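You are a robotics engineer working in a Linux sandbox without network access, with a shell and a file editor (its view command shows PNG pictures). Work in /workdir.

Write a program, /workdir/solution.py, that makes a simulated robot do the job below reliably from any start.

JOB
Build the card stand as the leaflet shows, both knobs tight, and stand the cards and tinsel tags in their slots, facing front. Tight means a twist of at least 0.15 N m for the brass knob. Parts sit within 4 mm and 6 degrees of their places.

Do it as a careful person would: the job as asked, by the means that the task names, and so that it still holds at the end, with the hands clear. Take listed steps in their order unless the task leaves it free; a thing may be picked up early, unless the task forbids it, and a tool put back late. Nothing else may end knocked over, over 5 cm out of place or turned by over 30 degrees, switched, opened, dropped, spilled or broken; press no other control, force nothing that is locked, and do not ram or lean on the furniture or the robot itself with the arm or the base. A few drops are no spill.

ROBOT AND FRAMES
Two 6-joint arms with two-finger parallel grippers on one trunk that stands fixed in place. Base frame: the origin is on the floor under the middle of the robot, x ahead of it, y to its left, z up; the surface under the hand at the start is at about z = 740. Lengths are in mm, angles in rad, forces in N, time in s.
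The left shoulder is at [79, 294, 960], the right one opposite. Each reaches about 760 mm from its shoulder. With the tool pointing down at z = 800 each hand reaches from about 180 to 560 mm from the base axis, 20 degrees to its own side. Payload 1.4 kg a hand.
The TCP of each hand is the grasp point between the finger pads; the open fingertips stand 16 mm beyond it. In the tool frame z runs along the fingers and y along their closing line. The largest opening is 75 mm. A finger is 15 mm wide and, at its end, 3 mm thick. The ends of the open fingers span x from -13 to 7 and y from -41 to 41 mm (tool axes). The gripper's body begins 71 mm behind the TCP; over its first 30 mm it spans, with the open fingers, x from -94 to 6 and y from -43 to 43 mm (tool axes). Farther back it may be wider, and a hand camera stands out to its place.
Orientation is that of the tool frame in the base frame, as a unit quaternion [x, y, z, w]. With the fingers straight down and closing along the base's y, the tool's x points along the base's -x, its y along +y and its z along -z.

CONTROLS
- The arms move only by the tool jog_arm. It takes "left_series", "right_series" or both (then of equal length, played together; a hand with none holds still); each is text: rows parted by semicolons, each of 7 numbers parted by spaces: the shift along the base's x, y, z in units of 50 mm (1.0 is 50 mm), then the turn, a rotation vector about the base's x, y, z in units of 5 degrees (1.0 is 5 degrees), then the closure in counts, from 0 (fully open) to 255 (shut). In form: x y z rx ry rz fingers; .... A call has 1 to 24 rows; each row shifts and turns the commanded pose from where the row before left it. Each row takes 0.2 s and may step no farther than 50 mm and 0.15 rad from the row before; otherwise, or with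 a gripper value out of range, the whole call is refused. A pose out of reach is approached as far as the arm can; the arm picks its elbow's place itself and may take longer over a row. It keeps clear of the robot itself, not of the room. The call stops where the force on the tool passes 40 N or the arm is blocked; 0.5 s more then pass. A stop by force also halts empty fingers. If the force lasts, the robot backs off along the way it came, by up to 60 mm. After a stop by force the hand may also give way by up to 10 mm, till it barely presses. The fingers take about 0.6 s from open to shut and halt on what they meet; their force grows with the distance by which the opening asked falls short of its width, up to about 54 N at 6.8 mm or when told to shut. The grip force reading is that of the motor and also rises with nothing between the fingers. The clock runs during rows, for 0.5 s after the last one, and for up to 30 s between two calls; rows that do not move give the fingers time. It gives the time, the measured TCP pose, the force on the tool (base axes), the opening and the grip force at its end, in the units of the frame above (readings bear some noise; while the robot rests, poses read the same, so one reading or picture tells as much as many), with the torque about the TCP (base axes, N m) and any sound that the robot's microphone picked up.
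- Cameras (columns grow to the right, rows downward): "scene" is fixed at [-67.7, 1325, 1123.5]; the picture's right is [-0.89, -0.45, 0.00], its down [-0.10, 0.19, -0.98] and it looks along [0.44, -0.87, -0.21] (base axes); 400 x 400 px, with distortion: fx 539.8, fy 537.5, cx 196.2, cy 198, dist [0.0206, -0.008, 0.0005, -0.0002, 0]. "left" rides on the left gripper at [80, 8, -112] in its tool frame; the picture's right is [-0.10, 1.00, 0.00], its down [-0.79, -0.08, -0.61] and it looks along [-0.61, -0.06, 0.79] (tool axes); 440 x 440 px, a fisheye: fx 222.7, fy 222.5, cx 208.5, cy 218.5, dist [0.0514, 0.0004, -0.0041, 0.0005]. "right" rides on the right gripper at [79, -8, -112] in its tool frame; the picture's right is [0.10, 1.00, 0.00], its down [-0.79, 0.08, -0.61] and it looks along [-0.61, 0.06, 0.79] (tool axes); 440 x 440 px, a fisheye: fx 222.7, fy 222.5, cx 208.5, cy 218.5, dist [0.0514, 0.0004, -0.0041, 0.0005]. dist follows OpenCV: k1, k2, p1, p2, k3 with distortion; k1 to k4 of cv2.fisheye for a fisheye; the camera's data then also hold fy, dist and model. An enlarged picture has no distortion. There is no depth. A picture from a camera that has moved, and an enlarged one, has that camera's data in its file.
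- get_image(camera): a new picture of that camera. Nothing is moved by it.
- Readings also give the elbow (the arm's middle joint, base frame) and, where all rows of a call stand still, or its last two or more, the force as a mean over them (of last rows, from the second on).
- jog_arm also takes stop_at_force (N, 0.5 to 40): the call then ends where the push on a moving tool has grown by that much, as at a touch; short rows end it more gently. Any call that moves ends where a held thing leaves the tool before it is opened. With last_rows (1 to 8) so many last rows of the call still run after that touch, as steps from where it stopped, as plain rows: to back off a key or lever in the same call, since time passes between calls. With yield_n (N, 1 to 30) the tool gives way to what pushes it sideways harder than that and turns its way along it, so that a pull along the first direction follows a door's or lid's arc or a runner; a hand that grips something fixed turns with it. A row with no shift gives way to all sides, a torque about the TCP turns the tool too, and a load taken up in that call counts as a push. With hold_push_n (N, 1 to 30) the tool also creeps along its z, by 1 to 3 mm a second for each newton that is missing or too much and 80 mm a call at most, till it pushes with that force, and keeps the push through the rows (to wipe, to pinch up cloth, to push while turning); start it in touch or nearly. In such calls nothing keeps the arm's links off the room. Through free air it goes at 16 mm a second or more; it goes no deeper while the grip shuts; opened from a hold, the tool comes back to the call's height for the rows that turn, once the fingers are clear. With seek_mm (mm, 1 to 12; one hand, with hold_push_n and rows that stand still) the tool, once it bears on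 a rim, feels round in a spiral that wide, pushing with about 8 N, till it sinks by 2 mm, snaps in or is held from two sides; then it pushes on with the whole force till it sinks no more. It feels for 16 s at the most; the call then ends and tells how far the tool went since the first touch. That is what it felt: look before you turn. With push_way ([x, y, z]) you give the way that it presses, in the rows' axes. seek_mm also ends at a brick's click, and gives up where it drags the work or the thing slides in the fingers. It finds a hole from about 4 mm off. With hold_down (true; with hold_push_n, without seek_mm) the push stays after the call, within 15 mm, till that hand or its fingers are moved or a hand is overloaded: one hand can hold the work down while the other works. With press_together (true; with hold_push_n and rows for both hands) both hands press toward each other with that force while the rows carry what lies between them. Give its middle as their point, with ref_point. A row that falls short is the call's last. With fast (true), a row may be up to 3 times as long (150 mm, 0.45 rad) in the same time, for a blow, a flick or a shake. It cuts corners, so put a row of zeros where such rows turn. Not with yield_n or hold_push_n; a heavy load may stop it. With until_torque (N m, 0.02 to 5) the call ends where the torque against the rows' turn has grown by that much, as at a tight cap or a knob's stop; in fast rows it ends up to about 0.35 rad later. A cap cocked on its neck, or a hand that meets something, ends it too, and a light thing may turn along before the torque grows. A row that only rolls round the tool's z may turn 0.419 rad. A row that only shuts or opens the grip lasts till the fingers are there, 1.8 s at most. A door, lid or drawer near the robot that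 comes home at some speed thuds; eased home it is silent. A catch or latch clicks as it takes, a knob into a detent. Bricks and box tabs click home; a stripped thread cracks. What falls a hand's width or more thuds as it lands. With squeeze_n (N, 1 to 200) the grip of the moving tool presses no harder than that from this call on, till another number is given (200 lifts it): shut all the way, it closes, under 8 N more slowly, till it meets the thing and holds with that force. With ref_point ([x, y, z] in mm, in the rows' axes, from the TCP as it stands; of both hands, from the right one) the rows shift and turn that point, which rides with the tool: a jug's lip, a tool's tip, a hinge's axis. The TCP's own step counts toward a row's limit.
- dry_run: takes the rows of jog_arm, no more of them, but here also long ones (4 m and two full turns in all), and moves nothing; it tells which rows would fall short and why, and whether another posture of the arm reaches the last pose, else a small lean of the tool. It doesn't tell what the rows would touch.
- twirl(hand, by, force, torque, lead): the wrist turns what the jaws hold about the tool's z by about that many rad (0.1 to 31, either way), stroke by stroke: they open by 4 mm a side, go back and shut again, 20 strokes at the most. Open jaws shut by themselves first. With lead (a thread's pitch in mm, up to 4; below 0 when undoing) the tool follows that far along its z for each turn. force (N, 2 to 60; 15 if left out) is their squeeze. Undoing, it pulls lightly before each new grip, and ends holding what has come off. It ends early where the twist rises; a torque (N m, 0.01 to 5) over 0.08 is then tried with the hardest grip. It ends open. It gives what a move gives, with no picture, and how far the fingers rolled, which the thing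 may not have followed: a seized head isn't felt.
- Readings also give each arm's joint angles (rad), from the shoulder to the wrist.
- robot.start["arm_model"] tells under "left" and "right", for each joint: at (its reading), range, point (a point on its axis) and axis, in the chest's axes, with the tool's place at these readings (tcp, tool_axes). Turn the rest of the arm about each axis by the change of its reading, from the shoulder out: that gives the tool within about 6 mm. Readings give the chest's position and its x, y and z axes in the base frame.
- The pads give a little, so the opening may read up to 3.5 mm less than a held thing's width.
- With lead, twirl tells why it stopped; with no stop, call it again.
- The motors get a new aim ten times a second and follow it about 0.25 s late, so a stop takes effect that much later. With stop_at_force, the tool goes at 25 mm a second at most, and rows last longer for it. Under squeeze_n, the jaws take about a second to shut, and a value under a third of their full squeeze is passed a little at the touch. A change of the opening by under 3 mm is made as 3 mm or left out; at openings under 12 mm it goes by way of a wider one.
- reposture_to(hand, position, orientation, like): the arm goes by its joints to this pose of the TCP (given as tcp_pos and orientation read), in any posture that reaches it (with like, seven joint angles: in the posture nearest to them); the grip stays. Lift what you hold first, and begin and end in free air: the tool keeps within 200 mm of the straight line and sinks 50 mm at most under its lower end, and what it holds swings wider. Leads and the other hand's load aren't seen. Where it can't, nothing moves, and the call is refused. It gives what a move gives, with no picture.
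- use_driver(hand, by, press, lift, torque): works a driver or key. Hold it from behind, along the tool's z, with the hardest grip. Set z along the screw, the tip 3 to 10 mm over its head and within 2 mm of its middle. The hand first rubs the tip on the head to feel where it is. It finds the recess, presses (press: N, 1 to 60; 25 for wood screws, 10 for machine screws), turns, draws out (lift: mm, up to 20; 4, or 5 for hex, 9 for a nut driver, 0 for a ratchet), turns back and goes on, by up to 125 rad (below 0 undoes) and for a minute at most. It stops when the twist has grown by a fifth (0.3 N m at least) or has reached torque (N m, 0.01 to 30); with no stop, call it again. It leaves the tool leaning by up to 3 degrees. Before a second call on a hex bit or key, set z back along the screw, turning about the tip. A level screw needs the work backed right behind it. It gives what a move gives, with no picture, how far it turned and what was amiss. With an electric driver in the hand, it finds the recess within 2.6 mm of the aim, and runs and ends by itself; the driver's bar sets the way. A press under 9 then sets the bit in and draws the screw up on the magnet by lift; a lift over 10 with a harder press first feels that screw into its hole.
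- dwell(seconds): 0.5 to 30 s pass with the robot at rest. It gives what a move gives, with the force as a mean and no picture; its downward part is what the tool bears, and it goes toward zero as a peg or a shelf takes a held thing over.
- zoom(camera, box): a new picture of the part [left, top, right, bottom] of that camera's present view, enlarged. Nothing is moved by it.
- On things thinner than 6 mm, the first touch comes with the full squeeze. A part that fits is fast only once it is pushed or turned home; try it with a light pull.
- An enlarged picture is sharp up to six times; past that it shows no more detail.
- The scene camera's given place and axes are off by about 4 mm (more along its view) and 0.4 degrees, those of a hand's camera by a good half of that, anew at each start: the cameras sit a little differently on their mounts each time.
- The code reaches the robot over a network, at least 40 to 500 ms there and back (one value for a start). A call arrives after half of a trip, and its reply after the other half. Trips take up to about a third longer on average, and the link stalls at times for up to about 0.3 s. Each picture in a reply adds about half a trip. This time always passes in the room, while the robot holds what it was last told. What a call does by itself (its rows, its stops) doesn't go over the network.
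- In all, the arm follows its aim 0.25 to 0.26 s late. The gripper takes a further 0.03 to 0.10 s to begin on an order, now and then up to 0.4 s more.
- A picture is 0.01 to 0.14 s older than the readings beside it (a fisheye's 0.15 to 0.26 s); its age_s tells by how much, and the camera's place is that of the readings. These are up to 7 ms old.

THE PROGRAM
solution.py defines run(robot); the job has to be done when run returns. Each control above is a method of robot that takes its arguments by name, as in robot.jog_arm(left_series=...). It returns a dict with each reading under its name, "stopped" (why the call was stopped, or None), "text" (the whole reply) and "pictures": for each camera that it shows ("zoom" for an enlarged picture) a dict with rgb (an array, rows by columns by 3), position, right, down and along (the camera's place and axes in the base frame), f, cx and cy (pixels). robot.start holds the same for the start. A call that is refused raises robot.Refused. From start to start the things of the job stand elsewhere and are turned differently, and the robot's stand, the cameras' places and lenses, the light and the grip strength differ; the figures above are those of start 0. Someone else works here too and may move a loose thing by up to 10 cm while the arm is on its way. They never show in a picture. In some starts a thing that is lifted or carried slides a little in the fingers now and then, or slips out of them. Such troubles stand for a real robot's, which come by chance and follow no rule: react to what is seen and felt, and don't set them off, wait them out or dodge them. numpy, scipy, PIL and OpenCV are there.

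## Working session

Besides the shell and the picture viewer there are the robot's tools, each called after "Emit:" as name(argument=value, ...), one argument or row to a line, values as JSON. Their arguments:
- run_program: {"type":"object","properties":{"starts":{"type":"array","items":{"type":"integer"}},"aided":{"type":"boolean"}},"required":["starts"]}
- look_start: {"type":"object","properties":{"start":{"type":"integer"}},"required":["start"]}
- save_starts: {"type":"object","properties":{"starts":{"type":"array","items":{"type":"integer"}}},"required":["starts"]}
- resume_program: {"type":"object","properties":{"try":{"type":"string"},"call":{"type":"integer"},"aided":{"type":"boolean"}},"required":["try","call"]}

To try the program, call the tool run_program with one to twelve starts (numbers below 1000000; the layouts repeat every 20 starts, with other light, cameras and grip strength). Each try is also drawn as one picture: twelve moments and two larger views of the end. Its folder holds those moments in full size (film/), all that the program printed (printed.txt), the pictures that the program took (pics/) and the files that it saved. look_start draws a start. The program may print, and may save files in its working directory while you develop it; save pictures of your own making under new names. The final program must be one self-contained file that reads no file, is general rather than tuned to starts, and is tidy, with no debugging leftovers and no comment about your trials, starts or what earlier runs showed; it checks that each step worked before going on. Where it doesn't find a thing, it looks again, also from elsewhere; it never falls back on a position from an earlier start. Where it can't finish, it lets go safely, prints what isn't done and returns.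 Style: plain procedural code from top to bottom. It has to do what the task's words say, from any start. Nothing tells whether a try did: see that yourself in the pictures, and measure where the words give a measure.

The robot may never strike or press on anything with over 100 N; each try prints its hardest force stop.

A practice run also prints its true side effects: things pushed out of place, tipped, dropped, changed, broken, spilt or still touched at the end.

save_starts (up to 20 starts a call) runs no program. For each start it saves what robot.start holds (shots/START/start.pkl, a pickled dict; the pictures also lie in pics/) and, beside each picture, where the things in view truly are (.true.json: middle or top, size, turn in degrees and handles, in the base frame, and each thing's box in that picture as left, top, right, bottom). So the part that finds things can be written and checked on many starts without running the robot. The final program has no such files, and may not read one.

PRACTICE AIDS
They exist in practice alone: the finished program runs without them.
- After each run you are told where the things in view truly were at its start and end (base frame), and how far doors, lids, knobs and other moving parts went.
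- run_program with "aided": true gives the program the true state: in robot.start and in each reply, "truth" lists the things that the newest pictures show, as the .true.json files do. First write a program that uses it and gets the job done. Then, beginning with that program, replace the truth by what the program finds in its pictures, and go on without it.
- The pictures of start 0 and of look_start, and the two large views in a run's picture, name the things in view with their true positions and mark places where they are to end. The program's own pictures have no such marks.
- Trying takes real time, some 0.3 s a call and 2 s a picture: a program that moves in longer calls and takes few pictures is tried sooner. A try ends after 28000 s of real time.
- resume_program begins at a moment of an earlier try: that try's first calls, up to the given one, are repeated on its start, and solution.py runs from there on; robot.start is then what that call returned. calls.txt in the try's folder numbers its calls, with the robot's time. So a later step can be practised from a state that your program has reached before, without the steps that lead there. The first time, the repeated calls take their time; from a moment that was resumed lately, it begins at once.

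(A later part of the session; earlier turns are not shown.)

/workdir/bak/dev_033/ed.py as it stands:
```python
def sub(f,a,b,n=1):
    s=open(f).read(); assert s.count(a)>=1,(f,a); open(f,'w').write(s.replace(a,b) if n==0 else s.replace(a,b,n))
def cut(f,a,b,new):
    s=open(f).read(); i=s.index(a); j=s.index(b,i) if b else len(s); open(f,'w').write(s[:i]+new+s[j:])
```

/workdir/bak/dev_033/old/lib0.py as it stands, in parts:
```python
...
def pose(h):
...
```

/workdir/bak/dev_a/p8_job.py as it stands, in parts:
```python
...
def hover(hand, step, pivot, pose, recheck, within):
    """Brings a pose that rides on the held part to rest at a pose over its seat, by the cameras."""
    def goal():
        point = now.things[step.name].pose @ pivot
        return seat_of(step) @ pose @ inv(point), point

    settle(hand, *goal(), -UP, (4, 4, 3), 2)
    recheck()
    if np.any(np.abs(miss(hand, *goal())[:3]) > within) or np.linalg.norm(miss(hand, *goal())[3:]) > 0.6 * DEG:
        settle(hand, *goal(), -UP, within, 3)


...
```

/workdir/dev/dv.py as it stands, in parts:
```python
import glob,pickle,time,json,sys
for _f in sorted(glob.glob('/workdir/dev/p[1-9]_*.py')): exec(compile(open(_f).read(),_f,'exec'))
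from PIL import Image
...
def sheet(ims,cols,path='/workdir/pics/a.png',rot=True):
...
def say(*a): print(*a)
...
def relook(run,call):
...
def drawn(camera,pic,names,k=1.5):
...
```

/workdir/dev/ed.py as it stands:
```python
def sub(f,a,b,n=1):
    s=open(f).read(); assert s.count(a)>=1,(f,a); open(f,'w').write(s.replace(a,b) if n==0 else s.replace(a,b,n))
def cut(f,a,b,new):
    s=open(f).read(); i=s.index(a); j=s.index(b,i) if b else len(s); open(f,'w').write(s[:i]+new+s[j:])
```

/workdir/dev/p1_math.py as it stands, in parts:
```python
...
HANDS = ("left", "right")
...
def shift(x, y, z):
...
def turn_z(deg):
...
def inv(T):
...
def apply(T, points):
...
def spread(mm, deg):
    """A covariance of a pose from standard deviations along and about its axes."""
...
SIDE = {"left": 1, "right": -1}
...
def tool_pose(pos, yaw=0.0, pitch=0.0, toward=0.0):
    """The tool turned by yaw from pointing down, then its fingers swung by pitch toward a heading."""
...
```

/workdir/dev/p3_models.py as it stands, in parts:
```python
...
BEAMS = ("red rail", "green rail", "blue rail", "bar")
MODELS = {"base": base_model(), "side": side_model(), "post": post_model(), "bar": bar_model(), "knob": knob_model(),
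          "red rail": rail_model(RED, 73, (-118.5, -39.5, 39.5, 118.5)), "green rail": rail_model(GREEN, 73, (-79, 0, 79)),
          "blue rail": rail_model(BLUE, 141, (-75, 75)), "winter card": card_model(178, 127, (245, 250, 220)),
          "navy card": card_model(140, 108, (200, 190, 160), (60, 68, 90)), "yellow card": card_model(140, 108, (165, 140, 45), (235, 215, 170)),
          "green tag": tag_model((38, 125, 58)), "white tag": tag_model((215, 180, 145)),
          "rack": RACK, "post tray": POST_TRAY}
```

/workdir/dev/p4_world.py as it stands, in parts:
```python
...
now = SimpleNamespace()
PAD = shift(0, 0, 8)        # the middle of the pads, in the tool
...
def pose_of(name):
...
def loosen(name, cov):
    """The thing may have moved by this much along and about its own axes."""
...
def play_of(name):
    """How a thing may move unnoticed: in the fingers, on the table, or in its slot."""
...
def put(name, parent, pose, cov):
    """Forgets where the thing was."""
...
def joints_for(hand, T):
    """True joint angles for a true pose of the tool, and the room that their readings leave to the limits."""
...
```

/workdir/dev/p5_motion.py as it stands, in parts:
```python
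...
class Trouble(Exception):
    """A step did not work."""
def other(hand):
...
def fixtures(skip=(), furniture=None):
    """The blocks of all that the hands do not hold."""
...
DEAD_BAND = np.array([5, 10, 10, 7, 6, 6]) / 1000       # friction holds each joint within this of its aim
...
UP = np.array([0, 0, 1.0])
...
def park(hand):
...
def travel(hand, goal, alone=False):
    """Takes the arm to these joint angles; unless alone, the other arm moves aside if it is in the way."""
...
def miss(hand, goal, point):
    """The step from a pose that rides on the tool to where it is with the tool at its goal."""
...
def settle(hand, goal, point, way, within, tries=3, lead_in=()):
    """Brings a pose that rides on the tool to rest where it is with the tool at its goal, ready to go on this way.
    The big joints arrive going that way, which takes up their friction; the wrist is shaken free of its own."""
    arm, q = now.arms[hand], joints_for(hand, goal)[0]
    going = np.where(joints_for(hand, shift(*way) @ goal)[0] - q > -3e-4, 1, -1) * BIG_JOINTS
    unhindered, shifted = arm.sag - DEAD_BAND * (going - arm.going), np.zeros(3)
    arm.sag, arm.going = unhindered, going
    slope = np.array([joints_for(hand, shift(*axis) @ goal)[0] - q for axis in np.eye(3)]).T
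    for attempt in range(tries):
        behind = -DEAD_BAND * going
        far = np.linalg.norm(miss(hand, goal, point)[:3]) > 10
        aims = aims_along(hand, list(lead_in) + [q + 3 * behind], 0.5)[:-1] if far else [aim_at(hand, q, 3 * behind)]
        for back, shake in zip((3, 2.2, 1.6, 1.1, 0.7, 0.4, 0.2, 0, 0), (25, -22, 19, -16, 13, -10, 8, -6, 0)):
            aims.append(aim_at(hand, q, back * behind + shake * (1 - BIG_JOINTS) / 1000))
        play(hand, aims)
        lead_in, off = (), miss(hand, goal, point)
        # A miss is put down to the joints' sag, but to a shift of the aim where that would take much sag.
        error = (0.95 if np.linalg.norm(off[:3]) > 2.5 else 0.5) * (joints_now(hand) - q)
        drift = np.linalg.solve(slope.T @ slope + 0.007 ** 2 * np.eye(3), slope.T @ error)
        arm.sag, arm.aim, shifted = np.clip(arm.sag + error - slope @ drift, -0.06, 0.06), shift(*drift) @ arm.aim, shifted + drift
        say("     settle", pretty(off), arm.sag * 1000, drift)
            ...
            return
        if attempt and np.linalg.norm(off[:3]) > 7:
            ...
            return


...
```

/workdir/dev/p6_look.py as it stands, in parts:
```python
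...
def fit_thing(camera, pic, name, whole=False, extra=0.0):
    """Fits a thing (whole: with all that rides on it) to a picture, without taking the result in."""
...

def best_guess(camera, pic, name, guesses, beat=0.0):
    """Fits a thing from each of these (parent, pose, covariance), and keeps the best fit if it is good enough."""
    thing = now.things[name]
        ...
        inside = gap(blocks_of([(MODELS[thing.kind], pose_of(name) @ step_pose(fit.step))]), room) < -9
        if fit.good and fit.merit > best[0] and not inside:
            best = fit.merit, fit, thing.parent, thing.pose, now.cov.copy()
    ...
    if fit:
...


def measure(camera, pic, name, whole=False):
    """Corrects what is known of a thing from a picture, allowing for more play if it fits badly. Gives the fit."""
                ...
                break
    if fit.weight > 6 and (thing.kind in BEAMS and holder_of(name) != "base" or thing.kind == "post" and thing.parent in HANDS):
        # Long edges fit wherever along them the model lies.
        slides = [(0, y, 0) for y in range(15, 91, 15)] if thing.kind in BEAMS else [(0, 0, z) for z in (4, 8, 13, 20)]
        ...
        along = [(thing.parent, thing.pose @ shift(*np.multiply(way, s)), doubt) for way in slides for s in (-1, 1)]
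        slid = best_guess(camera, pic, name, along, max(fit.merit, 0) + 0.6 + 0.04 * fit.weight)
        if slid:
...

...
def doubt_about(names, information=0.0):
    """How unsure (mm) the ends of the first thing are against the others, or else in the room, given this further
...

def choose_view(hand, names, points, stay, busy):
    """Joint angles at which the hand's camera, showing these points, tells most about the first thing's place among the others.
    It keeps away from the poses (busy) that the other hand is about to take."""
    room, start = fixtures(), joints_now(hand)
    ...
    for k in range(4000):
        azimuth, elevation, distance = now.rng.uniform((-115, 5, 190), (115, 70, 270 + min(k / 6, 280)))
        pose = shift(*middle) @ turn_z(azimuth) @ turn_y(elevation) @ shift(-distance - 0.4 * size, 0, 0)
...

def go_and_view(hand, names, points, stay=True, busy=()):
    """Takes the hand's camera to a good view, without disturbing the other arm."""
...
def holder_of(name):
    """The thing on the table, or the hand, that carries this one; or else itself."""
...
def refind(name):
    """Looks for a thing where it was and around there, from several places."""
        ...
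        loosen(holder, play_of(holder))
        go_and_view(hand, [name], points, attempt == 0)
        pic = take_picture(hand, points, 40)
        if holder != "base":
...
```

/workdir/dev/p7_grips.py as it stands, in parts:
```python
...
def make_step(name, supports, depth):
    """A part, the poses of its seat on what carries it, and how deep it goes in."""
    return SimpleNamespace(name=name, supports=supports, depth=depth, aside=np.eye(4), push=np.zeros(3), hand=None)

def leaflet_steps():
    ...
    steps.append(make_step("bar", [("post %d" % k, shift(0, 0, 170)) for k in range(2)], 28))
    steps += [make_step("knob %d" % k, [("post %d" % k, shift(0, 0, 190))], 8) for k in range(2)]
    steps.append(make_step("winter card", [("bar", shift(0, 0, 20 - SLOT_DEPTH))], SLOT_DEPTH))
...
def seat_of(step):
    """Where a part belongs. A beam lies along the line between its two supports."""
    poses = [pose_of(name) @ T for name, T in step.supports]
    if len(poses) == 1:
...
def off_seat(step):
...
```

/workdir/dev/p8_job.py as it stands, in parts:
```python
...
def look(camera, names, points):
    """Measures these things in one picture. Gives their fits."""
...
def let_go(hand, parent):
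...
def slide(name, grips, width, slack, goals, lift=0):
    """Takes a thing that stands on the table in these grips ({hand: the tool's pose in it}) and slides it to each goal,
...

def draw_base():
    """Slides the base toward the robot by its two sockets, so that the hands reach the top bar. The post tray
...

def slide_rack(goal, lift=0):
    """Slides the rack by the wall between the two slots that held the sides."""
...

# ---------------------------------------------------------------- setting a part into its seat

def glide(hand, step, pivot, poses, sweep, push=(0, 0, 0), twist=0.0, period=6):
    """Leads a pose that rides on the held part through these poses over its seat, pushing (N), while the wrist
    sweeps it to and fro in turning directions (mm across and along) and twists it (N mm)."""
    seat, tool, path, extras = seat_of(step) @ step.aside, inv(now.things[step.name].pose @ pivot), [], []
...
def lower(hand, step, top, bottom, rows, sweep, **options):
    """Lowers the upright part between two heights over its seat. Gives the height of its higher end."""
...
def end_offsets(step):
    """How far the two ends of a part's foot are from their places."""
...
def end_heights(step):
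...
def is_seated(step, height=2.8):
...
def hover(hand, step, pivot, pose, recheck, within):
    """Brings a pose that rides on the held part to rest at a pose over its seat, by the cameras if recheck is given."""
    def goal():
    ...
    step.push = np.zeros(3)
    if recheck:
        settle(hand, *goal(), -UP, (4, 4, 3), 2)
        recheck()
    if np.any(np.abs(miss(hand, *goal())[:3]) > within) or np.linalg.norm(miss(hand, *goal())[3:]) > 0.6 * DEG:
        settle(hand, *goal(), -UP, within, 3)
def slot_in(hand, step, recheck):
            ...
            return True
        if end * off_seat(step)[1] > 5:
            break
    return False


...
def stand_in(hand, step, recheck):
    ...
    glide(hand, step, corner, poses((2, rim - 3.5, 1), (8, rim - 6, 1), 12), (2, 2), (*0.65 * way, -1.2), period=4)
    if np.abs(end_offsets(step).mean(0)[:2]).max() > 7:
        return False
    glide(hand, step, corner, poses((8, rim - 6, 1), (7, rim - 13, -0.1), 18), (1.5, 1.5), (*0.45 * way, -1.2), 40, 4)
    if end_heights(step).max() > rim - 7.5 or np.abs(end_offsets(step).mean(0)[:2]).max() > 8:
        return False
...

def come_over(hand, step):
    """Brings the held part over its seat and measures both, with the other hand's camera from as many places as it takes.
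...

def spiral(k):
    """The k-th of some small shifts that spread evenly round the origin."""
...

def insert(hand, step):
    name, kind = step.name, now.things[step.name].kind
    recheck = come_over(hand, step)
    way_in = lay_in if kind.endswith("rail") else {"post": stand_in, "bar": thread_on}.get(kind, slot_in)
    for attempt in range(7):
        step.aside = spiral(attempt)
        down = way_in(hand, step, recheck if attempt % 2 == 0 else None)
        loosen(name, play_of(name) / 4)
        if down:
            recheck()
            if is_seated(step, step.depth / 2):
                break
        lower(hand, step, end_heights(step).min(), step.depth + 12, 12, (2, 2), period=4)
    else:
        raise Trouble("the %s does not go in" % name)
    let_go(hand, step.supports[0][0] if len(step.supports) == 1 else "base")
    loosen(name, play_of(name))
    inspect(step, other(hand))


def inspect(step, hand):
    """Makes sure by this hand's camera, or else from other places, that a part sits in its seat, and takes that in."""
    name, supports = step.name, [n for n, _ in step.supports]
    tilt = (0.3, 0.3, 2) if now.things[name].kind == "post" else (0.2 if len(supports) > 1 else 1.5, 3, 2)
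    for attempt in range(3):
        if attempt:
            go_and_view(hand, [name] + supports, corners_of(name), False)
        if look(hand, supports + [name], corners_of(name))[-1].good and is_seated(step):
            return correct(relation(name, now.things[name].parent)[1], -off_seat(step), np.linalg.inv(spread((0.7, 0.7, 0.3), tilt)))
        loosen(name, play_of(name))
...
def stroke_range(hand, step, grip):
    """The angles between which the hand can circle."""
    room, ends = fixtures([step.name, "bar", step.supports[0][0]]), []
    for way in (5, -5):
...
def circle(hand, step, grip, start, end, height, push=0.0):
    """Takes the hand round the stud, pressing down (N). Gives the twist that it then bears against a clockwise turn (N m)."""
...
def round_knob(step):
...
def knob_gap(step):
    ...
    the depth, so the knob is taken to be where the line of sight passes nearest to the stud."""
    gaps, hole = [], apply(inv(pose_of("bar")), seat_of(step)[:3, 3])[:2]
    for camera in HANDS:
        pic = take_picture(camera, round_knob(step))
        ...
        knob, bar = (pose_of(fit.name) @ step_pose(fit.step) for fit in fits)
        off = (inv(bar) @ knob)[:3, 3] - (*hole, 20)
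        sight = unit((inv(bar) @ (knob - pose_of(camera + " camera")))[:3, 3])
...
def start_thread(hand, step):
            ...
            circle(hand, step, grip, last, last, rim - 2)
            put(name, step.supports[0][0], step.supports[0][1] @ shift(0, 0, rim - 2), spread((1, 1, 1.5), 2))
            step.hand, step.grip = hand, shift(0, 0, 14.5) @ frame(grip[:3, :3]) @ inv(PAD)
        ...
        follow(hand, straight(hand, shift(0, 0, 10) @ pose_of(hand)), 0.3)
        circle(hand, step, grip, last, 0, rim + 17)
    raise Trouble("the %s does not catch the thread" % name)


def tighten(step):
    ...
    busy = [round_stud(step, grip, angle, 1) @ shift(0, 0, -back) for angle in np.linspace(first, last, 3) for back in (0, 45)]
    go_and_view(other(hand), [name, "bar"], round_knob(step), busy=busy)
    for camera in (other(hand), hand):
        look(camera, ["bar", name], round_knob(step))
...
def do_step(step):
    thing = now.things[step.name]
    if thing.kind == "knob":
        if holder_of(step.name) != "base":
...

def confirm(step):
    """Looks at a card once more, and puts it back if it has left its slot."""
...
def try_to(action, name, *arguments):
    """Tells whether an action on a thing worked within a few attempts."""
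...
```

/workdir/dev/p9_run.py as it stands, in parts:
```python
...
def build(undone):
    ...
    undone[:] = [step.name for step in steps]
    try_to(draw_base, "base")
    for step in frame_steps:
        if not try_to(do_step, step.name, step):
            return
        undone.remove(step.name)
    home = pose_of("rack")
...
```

View /workdir/pics/a.png

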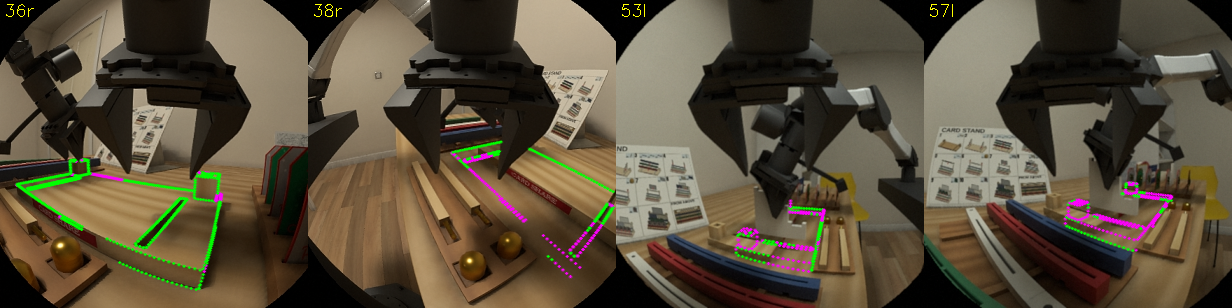

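```bash
cd /workdir/dev; cat > /tmp/e.py <<'E'
import sys; sys.path.insert(0,'/workdir/dev')
from ed import *
# --- knob seat on the bar
sub('p7_grips.py','''make_step("knob %d" % k, [("post %d" % k, shift(0, 0, 190))], 8) for k in range(2)]''','''make_step("knob %d" % k, [("bar", shift(0, y, 20))], 8) for k, y in enumerate((148, -148))]''')
sub('p8_job.py','''fixtures([step.name, "bar", step.supports[0][0]])''','''fixtures([step.name, "bar", "post 0", "post 1"])''')
sub('p8_job.py','''    gaps, hole = [], apply(inv(pose_of("bar")), seat_of(step)[:3, 3])[:2]
''','''    gaps = []
''')
sub('p8_job.py','''off = (inv(bar) @ knob)[:3, 3] - (*hole, 20)''','''off = (inv(bar) @ knob - step.supports[0][1])[:3, 3]''')
sub('p8_job.py','''put(name, step.supports[0][0], step.supports[0][1] @ shift(0, 0, rim - 2), spread((1, 1, 1.5), 2))''','''put(name, "bar", step.supports[0][1] @ shift(0, 0, rim - 2), spread((1, 1, 1.5), 2))''')
cut('p8_job.py','def come_over(','def spiral(','''def come_over(hand, step, stay=True):
    """Brings the held part over its seat and measures both, with the other hand's camera from as many places as it takes.
    Gives a function that measures them again."""
    name, watcher, thing = step.name, other(hand), now.things[step.name]
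    supports = [n for n, _ in step.supports]
    travel(hand, joints_for(hand, seat_of(step) @ shift(0, 0, step.depth + 22) @ inv(thing.pose))[0])
    half, top = MODELS[thing.kind]["high"][1:]
    wide, near = (apply(seat_of(step), list(product((-15, 15), (-half - 12, half + 12), (-10, step.depth + 25 + up))))
                  for up in (top, min(top, 50)))
    busy = [seat_of(step) @ turn_z(angle) @ inv(thing.pose) @ shift(0, 0, -back)
            for angle in ((20, -35, -90) if thing.kind == "knob" else (0,)) for back in (0, 45)]

    def recheck(points=near):
        fits = np.array([[fit.good for fit in look(camera, supports + [name], points)] for camera in (hand, watcher)])
        if not fits[:, -1].any():
            raise Trouble("the %s is not seen" % name)
        if not fits[:, :-1].any():
            raise Trouble("the place for the %s is not seen" % name)

    let_sway(step)
    go_and_view(watcher, [name] + supports, wide, stay, busy)
    recheck(wide)
    for _ in range(2):
        say("   doubt", doubt_about([name] + supports))
        if doubt_about([name] + supports) > 0.8:
            go_and_view(watcher, [name] + supports, near, busy=busy)
            look(watcher, supports + [name], near)
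    return recheck


def let_sway(step):
    """The posts have play in their sockets, so they and the bar may have moved at any touch."""
    for name, _ in step.supports:
        if now.things[name].kind in SWAY:
            loosen(name, SWAY[now.things[name].kind])


''')
sub('p8_job.py','''# ---------------------------------------------------------------- setting a part into its seat
''','''# ---------------------------------------------------------------- setting a part into its seat

SWAY = {"post": spread(0.2, (0.6, 0.6, 0.1)), "bar": spread((2, 2, 0.2), (0.1, 0.7, 0.5))}

''')
cut('p8_job.py','def insert(','def inspect(','''def insert(hand, step):
    name, kind = step.name, now.things[step.name].kind
    way_in = lay_in if kind.endswith("rail") else {"post": stand_in, "bar": thread_on}.get(kind, slot_in)
    for attempt in range(6):
        if attempt % 3 == 0:
            step.sink = 0
            recheck = come_over(hand, step, attempt == 0)
        step.aside = spiral(attempt)
        down = way_in(hand, step, recheck)
        loosen(name, play_of(name) / 4)
        if down:
            recheck()
            if is_seated(step, step.depth / 2):
                break
        lower(hand, step, end_heights(step).min(), step.depth + 12, 12, (2, 2), period=4)
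        let_sway(step)
    else:
        raise Trouble("the %s does not go in" % name)
    step.sink = 0
    let_go(hand, step.supports[0][0] if len(step.supports) == 1 else "base")
    loosen(name, play_of(name))
    inspect(step, other(hand))


''')
sub('p7_grips.py','aside=np.eye(4), push=np.zeros(3), hand=None)','aside=np.eye(4), sink=0, push=np.zeros(3), hand=None)')
sub('p7_grips.py','''    """A part, the poses of its seat on what carries it, and how deep it goes in."""''','''    """A part, the poses of its seat on what carries it, and how deep it goes in. While the seat is felt for,
    the aim lies a little aside of it, and sinks if the part passes over it without a touch."""''')
sub('p7_grips.py','''    poses = [pose_of(name) @ T for name, T in step.supports]''','''    poses = [pose_of(name) @ T @ shift(0, 0, -step.sink) for name, T in step.supports]''')
sub('p8_job.py','''at rest at a pose''','''at rest at a pose''') if False else None
sub('p8_job.py','''to rest at a pose over its seat, by the cameras if recheck is given."""''','''to rest at a pose over its seat, by the cameras."""''')
sub('p8_job.py','''    if recheck:
        settle(hand, *goal(), -UP, (4, 4, 3), 2)
        recheck()
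''','''    settle(hand, *goal(), -UP, (4, 4, 3), 2)
    recheck()
''')
sub('p8_job.py','''        if end * off_seat(step)[1] > 5:
            break
''','''        if end * off_seat(step)[1] > 5:
            step.sink += 2.5
            break
''')
sub('p8_job.py','''    if np.abs(end_offsets(step).mean(0)[:2]).max() > 7:
        return False
''','''    if np.abs(end_offsets(step).mean(0)[:2]).max() > 7:
        step.sink += 4
        return False
''')
sub('p8_job.py','''    recheck = come_over(hand, step)
    for attempt in range(12):
        step.aside = spiral(attempt)
        hover(hand, step, np.eye(4), shift(0, 0, rim + 3), recheck if attempt % 2 == 0 else None, (0.6, 0.6, 2))
''','''    for attempt in range(9):
        if attempt % 3 == 0:
            recheck = come_over(hand, step, attempt == 0)
        step.aside = spiral(attempt)
        hover(hand, step, np.eye(4), shift(0, 0, rim + 3), recheck, (0.6, 0.6, 2))
''')
sub('p8_job.py','''        circle(hand, step, grip, last, 0, rim + 17)
''','''        circle(hand, step, grip, last, 0, rim + 17)
        let_sway(step)
''')
sub('p8_job.py','''    go_and_view(other(hand), [name, "bar"], round_knob(step), busy=busy)
''','''    let_sway(step)
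    go_and_view(other(hand), [name, "bar"], round_knob(step), busy=busy)
''')
sub('p8_job.py','''    thing = now.things[step.name]
    if thing.kind == "knob":''','''    step.sink = 0
    if now.things[step.name].kind == "knob":''')
# --- slid guesses need an end in sight
sub('p6_look.py','''def best_guess(camera, pic, name, guesses, beat=0.0):
    """Fits a thing from each of these (parent, pose, covariance), and keeps the best fit if it is good enough."""''','''def best_guess(camera, pic, name, guesses, beat=0.0, axis=None):
    """Fits a thing from each of these (parent, pose, covariance), and keeps the best fit if it is good enough,
    and if the picture shows where the thing lies along this axis."""''')
sub('p6_look.py','''        if fit.good and fit.merit > best[0] and not inside:''','''        shown = axis is None or np.linalg.solve(np.eye(6) + fit.cov @ fit.information, fit.cov)[axis, axis] < fit.cov[axis, axis] / 3
        if fit.good and fit.merit > best[0] and shown and not inside:''')
sub('p6_look.py','''max(fit.merit, 0) + 0.6 + 0.04 * fit.weight)''','''max(fit.merit, 0) + 0.6 + 0.04 * fit.weight, np.argmax(slides[0]))''')
# --- steep views for searches
sub('p6_look.py','def choose_view(hand, names, points, stay, busy):','def choose_view(hand, names, points, stay, busy, lowest):')
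sub('p6_look.py','''    It keeps away from the poses (busy) that the other hand is about to take."""''','''    It keeps away from the poses (busy) that the other hand is about to take, and looks down by at least so many degrees."""''')
sub('p6_look.py','now.rng.uniform((-115, 5, 190)','now.rng.uniform((-115, lowest, 190)')
sub('p6_look.py','def go_and_view(hand, names, points, stay=True, busy=()):','def go_and_view(hand, names, points, stay=True, busy=(), lowest=5):')
sub('p6_look.py','choose_view(hand, names, points, stay, busy)\n','choose_view(hand, names, points, stay, busy, lowest)\n')
sub('p6_look.py','''        go_and_view(hand, [name], points, attempt == 0)
''','''        if attempt:
            park(other(hand))
        go_and_view(hand, [name], points, attempt == 0, lowest=42 if attempt % 2 else 5)
''')
# --- settle: half the correction after an overshoot
sub('p5_motion.py','''    unhindered, shifted = arm.sag - DEAD_BAND * (going - arm.going), np.zeros(3)''','''    unhindered, shifted, off = arm.sag - DEAD_BAND * (going - arm.going), np.zeros(3), np.zeros(6)''')
sub('p5_motion.py','''        lead_in, off = (), miss(hand, goal, point)
''','''        lead_in, before, off = (), off, miss(hand, goal, point)
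''')
sub('p5_motion.py','''(0.95 if np.linalg.norm(off[:3]) > 2.5 else 0.5)''','''(0.95 if np.linalg.norm(off[:3]) > 2.5 and off[:3] @ before[:3] >= 0 else 0.5)''')
# --- drawing the base anew
cut('p8_job.py','def draw_base(','def slide_rack(','''def stops_for_base():
    """The values of x to slide the base to, so that the hands reach the top bar. The post tray in front of it
    is moved along only where that is needed, and by 3 cm at the most."""
    touch = apply(pose_of("post tray"), [(41, -162, 0), (41, 106, 0)])[:, 0] + 85
    x = max(455, min(touch.max() + 16, 480), touch.mean() - 16)
    return [x - 16, x] if x < touch.max() + 10 else [x]


def draw_base(stops):
    """Slides the base toward the robot by its two sockets."""
    _, y, z = pose_of("base")[:3, 3]
    grips = {hand: shift(65, 148 * SIDE[hand], 44) @ tool_pose((0, 0, 0), 0, 45) @ inv(PAD) for hand in HANDS}
    turn = turn_z(np.interp(stops[-1], (475, 500), (0, 4)) * np.sign(-10 - y))      # this eases the wrist at the top bar
    slide("base", grips, 32, 26, [shift(x, y, z) @ turn for x in stops])
    if len(stops) > 1:
        refind("post tray")


''')
sub('p8_job.py','''def confirm(step):''','''def do_first_step(step, stops):
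    """Draws the base near before the first side goes in. That takes both hands, so a held side goes back into the rack."""
    if pose_of("base")[0, 3] > stops[-1] + 12 and holder_of(step.name) != "base":
        if holder_of(step.name) in HANDS:
            insert(holder_of(step.name), make_step(step.name, [("rack", shift(0, 0, 6))], 14))
        draw_base(stops)
    do_step(step)


def confirm(step):''')
sub('p9_run.py','''    try_to(draw_base, "base")
    for step in frame_steps:
        if not try_to(do_step, step.name, step):
            return
''','''    stops = stops_for_base()
    for step in frame_steps:
        if not (try_to(do_first_step, step.name, step, stops) if step is steps[0] else try_to(do_step, step.name, step)):
            return
''')
E
python3 /tmp/e.py; cat > /tmp/q.py <<'E'
exec(open('/workdir/dev/dv.py').read())
import re
n=0
for r in sorted(glob.glob('/workdir/runs/03[02]*')):
    for l in open(r+'/say.txt'):
        m=re.match(r' *(\d+) +slid (.*)',l)
        if m:
            run=r.split('/')[-1]; c=int(m[1]); name=m[2].strip()
            cam,pic=relook(run,c); T=now.things[name].pose.copy()
            out=[]; say=lambda *a: out.append('SLID')
            f=measure(cam,pic,name); print(run,c,cam,name,out,'m%.2f w%.0f'%(f.matched,f.weight),(inv(T)@now.things[name].pose)[:3,3].round(0))
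E
python3 /tmp/q.py
```

```text
030_start40 108 left red rail ['SLID'] m0.93 w36 [-0. 79. -0.]
030_start40 109 right red rail ['SLID'] m0.93 w58 [  1. -76.  -1.]
030_start40 119 left red rail [] m0.83 w39 [-1. -3. -1.]
030_start40 120 right red rail ['SLID'] m0.92 w61 [  1. -77.  -2.]
030_start40 133 left red rail ['SLID'] m0.96 w36 [-1. 77.  2.]
030_start40 134 right red rail ['SLID'] m0.94 w60 [  1. -78.  -1.]
030_start40 175 left green rail ['SLID'] m0.93 w39 [0. 5. 1.]
030_start40 310 left bar ['SLID'] m0.98 w27 [ 1. -3.  1.]
030_start41 130 left green rail ['SLID'] m0.91 w57 [-0. 29.  2.]
030_start41 139 right green rail ['SLID'] m0.86 w46 [ -1. -25.  -3.]
030_start48 203 left post 0 ['SLID'] m0.97 w21 [ 2.  3. -2.]
030_start48 314 right bar ['SLID'] m1.00 w18 [0. 8. 2.]
030_start48 324 left bar ['SLID'] m0.97 w30 [ -0. -76.  -1.]
030_start48 329 right bar ['SLID'] m0.91 w14 [  0. -64.   0.]
030_start48 330 left bar ['SLID'] m1.00 w20 [ 0. 68. -1.]
030_start48 340 right bar ['SLID'] m0.91 w19 [ 0. 32.  1.]
030_start48 341 left bar ['SLID'] m0.96 w34 [-0. 59. -1.]
030_start48 361 right bar ['SLID'] m0.87 w21 [ 0. 24.  0.]
030_start48 362 left bar ['SLID'] m0.82 w28 [ -1. -25.   1.]
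030_start49 98 left red rail ['SLID'] m0.83 w76 [  0. -65.   2.]
030_start49 99 right red rail ['SLID'] m0.98 w47 [-0. 67. -1.]
030_start49 151 left blue rail ['SLID'] m0.88 w44 [-0. 87.  2.]
030_start49 152 right blue rail ['SLID'] m0.93 w53 [  0. -82.  -4.]
030_start49 157 left blue rail ['SLID'] m0.89 w45 [-0. 76.  2.]
030_start49 158 right blue rail ['SLID'] m0.93 w56 [ -0. -74.  -1.]
030_start49 182 left blue rail ['SLID'] m0.88 w46 [ 0. 73.  2.]
030_start49 183 right blue rail ['SLID'] m0.91 w55 [ -0. -70.   1.]
030_start49 193 left blue rail ['SLID'] m0.90 w43 [ 1. 91.  2.]
030_start49 194 right blue rail ['SLID'] m0.93 w57 [  0. -92.  -1.]
030_start54 177 right blue rail ['SLID'] m1.00 w46 [-0.  3.  0.]
030_start59 85 left red rail ['SLID'] m0.86 w36 [ 0. 85.  3.]
030_start59 86 right red rail ['SLID'] m0.93 w62 [  1. -84.  -1.]
030_start59 94 left red rail ['SLID'] m0.81 w50 [-0. 56.  3.]
030_start59 99 left red rail ['SLID'] m0.92 w51 [-0. 26.  2.]
030_start59 100 right red rail ['SLID'] m0.86 w64 [  1. -78.  -1.]
030_start59 121 left red rail ['SLID'] m0.80 w50 [ 0. 79.  0.]
030_start59 122 right red rail ['SLID'] m0.93 w60 [  1. -79.   1.]
030_start59 135 left red rail ['SLID'] m0.85 w51 [-0. 79. -1.]
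030_start59 136 right red rail ['SLID'] m0.90 w44 [ -1. -88.  -0.]
030_start59 142 left red rail ['SLID'] m0.88 w36 [ 1. 80. -0.]
030_start59 143 right red rail ['SLID'] m0.98 w46 [  0. -79.   0.]
030_start59 234 left post 0 ['SLID'] m0.86 w23 [-0.  1.  6.]
030_start59 286 right post 1 [] m0.70 w8 [ 0. -0. -0.]
030_start59 287 left post 1 ['SLID'] m0.91 w11 [-1.  0. -9.]
030_start59 331 left post 1 ['SLID'] m0.93 w7 [ -1.  -1. -12.]
032_start60 238 right post 1 [] m0.63 w11 [-0.  1.  0.]
032_start60 281 left post 1 ['SLID'] m0.90 w7 [-2. -0.  4.]
032_start60 292 right post 1 ['SLID'] m0.90 w15 [-0. -0.  0.]
032_start60 297 right post 1 [] m0.81 w7 [ 0.  0. -0.]
032_start60 343 right post 1 ['SLID'] m0.93 w9 [ -0.  -0. -19.]
032_start60 379 right bar ['SLID'] m0.96 w17 [ 0. 27.  3.]
032_start60 389 left bar ['SLID'] m0.99 w32 [ -0. -81.  -2.]
032_start60 394 right bar ['SLID'] m0.97 w18 [  0. -60.   1.]
032_start60 395 left bar ['SLID'] m0.96 w42 [ 1. 59. -3.]
032_start61 201 right post 0 ['SLID'] m0.86 w15 [-0. -0. -0.]
032_start61 314 right post 1 [] m0.78 w8 [6. 0. 0.]
032_start61 354 left bar [] m0.68 w34 [ 1. -0.  0.]
032_start62 184 left post 0 ['SLID'] m1.00 w16 [ 1.  1. -1.]
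032_start62 279 left bar ['SLID'] m0.90 w35 [ 0. -4.  3.]
032_start62 281 right bar ['SLID'] m0.94 w15 [  0. -92.  -3.]
032_start62 282 left bar ['SLID'] m0.78 w37 [ 1. 60.  1.]
032_start69 174 left post 0 ['SLID'] m0.87 w26 [-1. -1.  2.]
032_start73 255 left bar ['SLID'] m1.00 w23 [  1. -24.   2.]
032_start74 424 right bar ['SLID'] m0.96 w14 [ -0. -56.  -1.]
```

```bash
cd /workdir/dev; cat > /tmp/q.py <<'E'
exec(open('/workdir/dev/dv.py').read())
ims=[]
for run,c,name in [('030_start40',108,'red rail'),('030_start49',151,'blue rail'),('030_start59',85,'red rail'),('030_start48',324,'bar'),('030_start48',329,'bar'),('032_start60',389,'bar'),('032_start60',394,'bar'),('032_start62',281,'bar'),('032_start74',424,'bar'),('032_start60',343,'post 1'),('030_start59',331,'post 1')]:
    cam,pic=relook(run,c); th=now.things[name]; T=th.pose.copy()
    doubt = spread((1, 8, 3), 1.5) if name!='post 1' else spread((1.5, 1.5, 2.5), 1.5)
    f=fit_thing(cam,pic,name); g=fit_thing(cam,pic,name,extra=doubt)
    ims.append(drawn(cam,pic,[name],.7))
    say=lambda *a:0
    h=measure(cam,pic,name)
    print(run,c,cam,th.parent,name,*['| m%.2f w%.0f c%.2f merit %.1f'%(x.matched,x.weight,x.colour,x.merit) for x in (f,g,h)],(inv(T)@th.pose)[:3,3].round(0))
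sheet(ims[:8],4,rot=False)
E
python3 /tmp/q.py
```

```text
030_start40 108 left left red rail | m0.79 w39 c0.48 merit 5.4 | m0.85 w39 c0.48 merit 6.6 | m0.93 w36 c0.54 merit 8.2 [-0. 79. -0.]
030_start49 151 left left blue rail | m0.86 w29 c0.52 merit 5.6 | m0.86 w29 c0.52 merit 5.4 | m0.88 w44 c0.62 merit 10.4 [-0. 87.  2.]
030_start59 85 left left red rail | m0.74 w39 c0.43 merit 4.1 | m0.79 w39 c0.43 merit 4.9 | m0.86 w36 c0.51 merit 6.6 [ 0. 85.  3.]
030_start48 324 left right bar | m0.55 w36 c0.72 merit 1.3 | m0.54 w35 c0.71 merit 1.0 | m0.97 w30 c0.91 merit 12.8 [ -0. -76.  -1.]
030_start48 329 right right bar | m0.77 w9 c0.70 merit 1.8 | m0.85 w17 c0.71 merit 4.1 | m0.91 w14 c0.86 merit 5.1 [  0. -64.   0.]
032_start60 389 left right bar | m0.64 w37 c0.71 merit 3.8 | m0.64 w37 c0.71 merit 3.6 | m0.99 w32 c0.89 merit 14.2 [ -0. -81.  -2.]
032_start60 394 right right bar | m0.89 w21 c0.70 merit 5.8 | m0.88 w7 c0.69 merit 1.9 | m0.97 w18 c0.84 merit 7.3 [  0. -60.   1.]
032_start62 281 right right bar | m0.89 w13 c0.66 merit 3.3 | m0.91 w13 c0.67 merit 3.7 | m0.94 w15 c0.67 merit 4.5 [  0. -92.  -3.]
032_start74 424 right right bar | m0.81 w9 c0.75 merit 2.1 | m0.96 w14 c0.75 merit 4.8 | m0.96 w14 c0.71 merit 4.5 [ -0. -56.  -1.]
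032_start60 343 right right post 1 | m0.66 w10 c0.57 merit 0.9 | m0.65 w10 c0.56 merit 0.9 | m0.93 w9 c0.62 merit 2.5 [ -0.  -0. -19.]
030_start59 331 left right post 1 | m0.80 w7 c0.91 merit 1.8 | m0.80 w7 c0.91 merit 1.8 | m0.93 w7 c0.91 merit 2.7 [ -1.  -1. -12.]
```

View /workdir/pics/a.png

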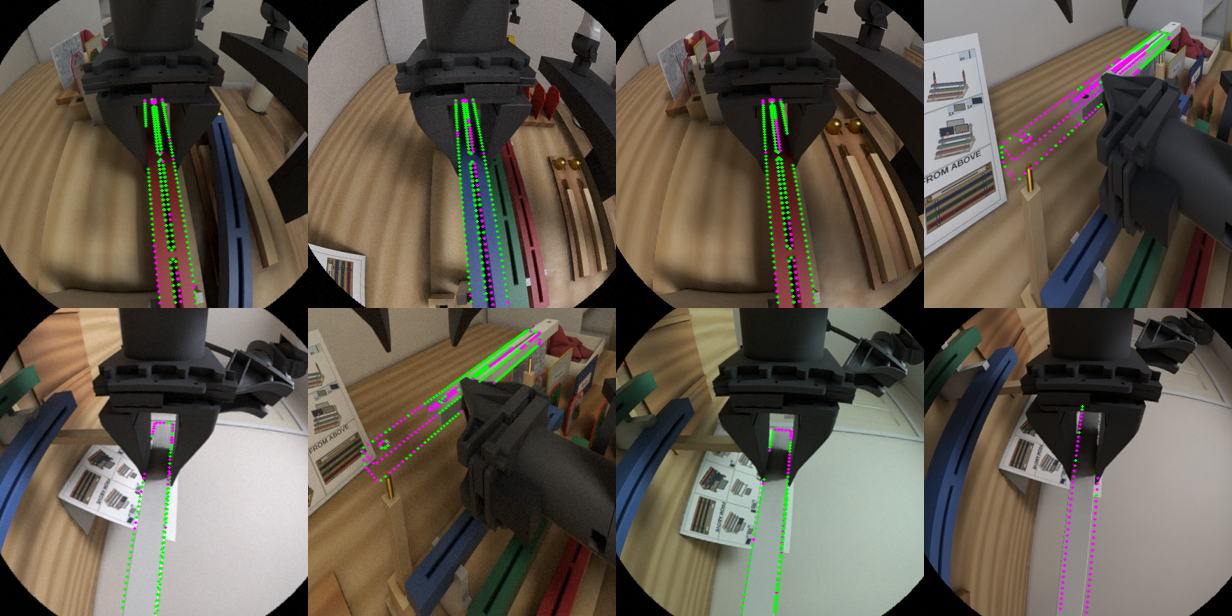

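```bash
cd /workdir/dev; cat > /tmp/e.py <<'E'
import sys; sys.path.insert(0,'/workdir/dev')
from ed import *
sub('p6_look.py','''    if fit.weight > 6 and (thing.kind in BEAMS and holder_of(name) != "base" or thing.kind == "post" and thing.parent in HANDS):
        # Long edges fit wherever along them the model lies.''','''    long = thing.kind in BEAMS and holder_of(name) != "base" or thing.kind == "post" and thing.parent in HANDS
    if long and fit.weight > 6 and thing.parent != camera:
        # Long edges fit wherever along them the model lies, and the holding hand does not see the ends.''')
E
python3 /tmp/e.py; python3 mk.py; rm -rf /workdir/bak/dev_034; cp -r /workdir/dev /workdir/bak/dev_034; df -h /workdir | tail -1; du -sh /workdir/runs
```

```text
2362 lines
/dev/vda        252G  5.3G   76G   7% /
3.9G	/workdir/runs
```

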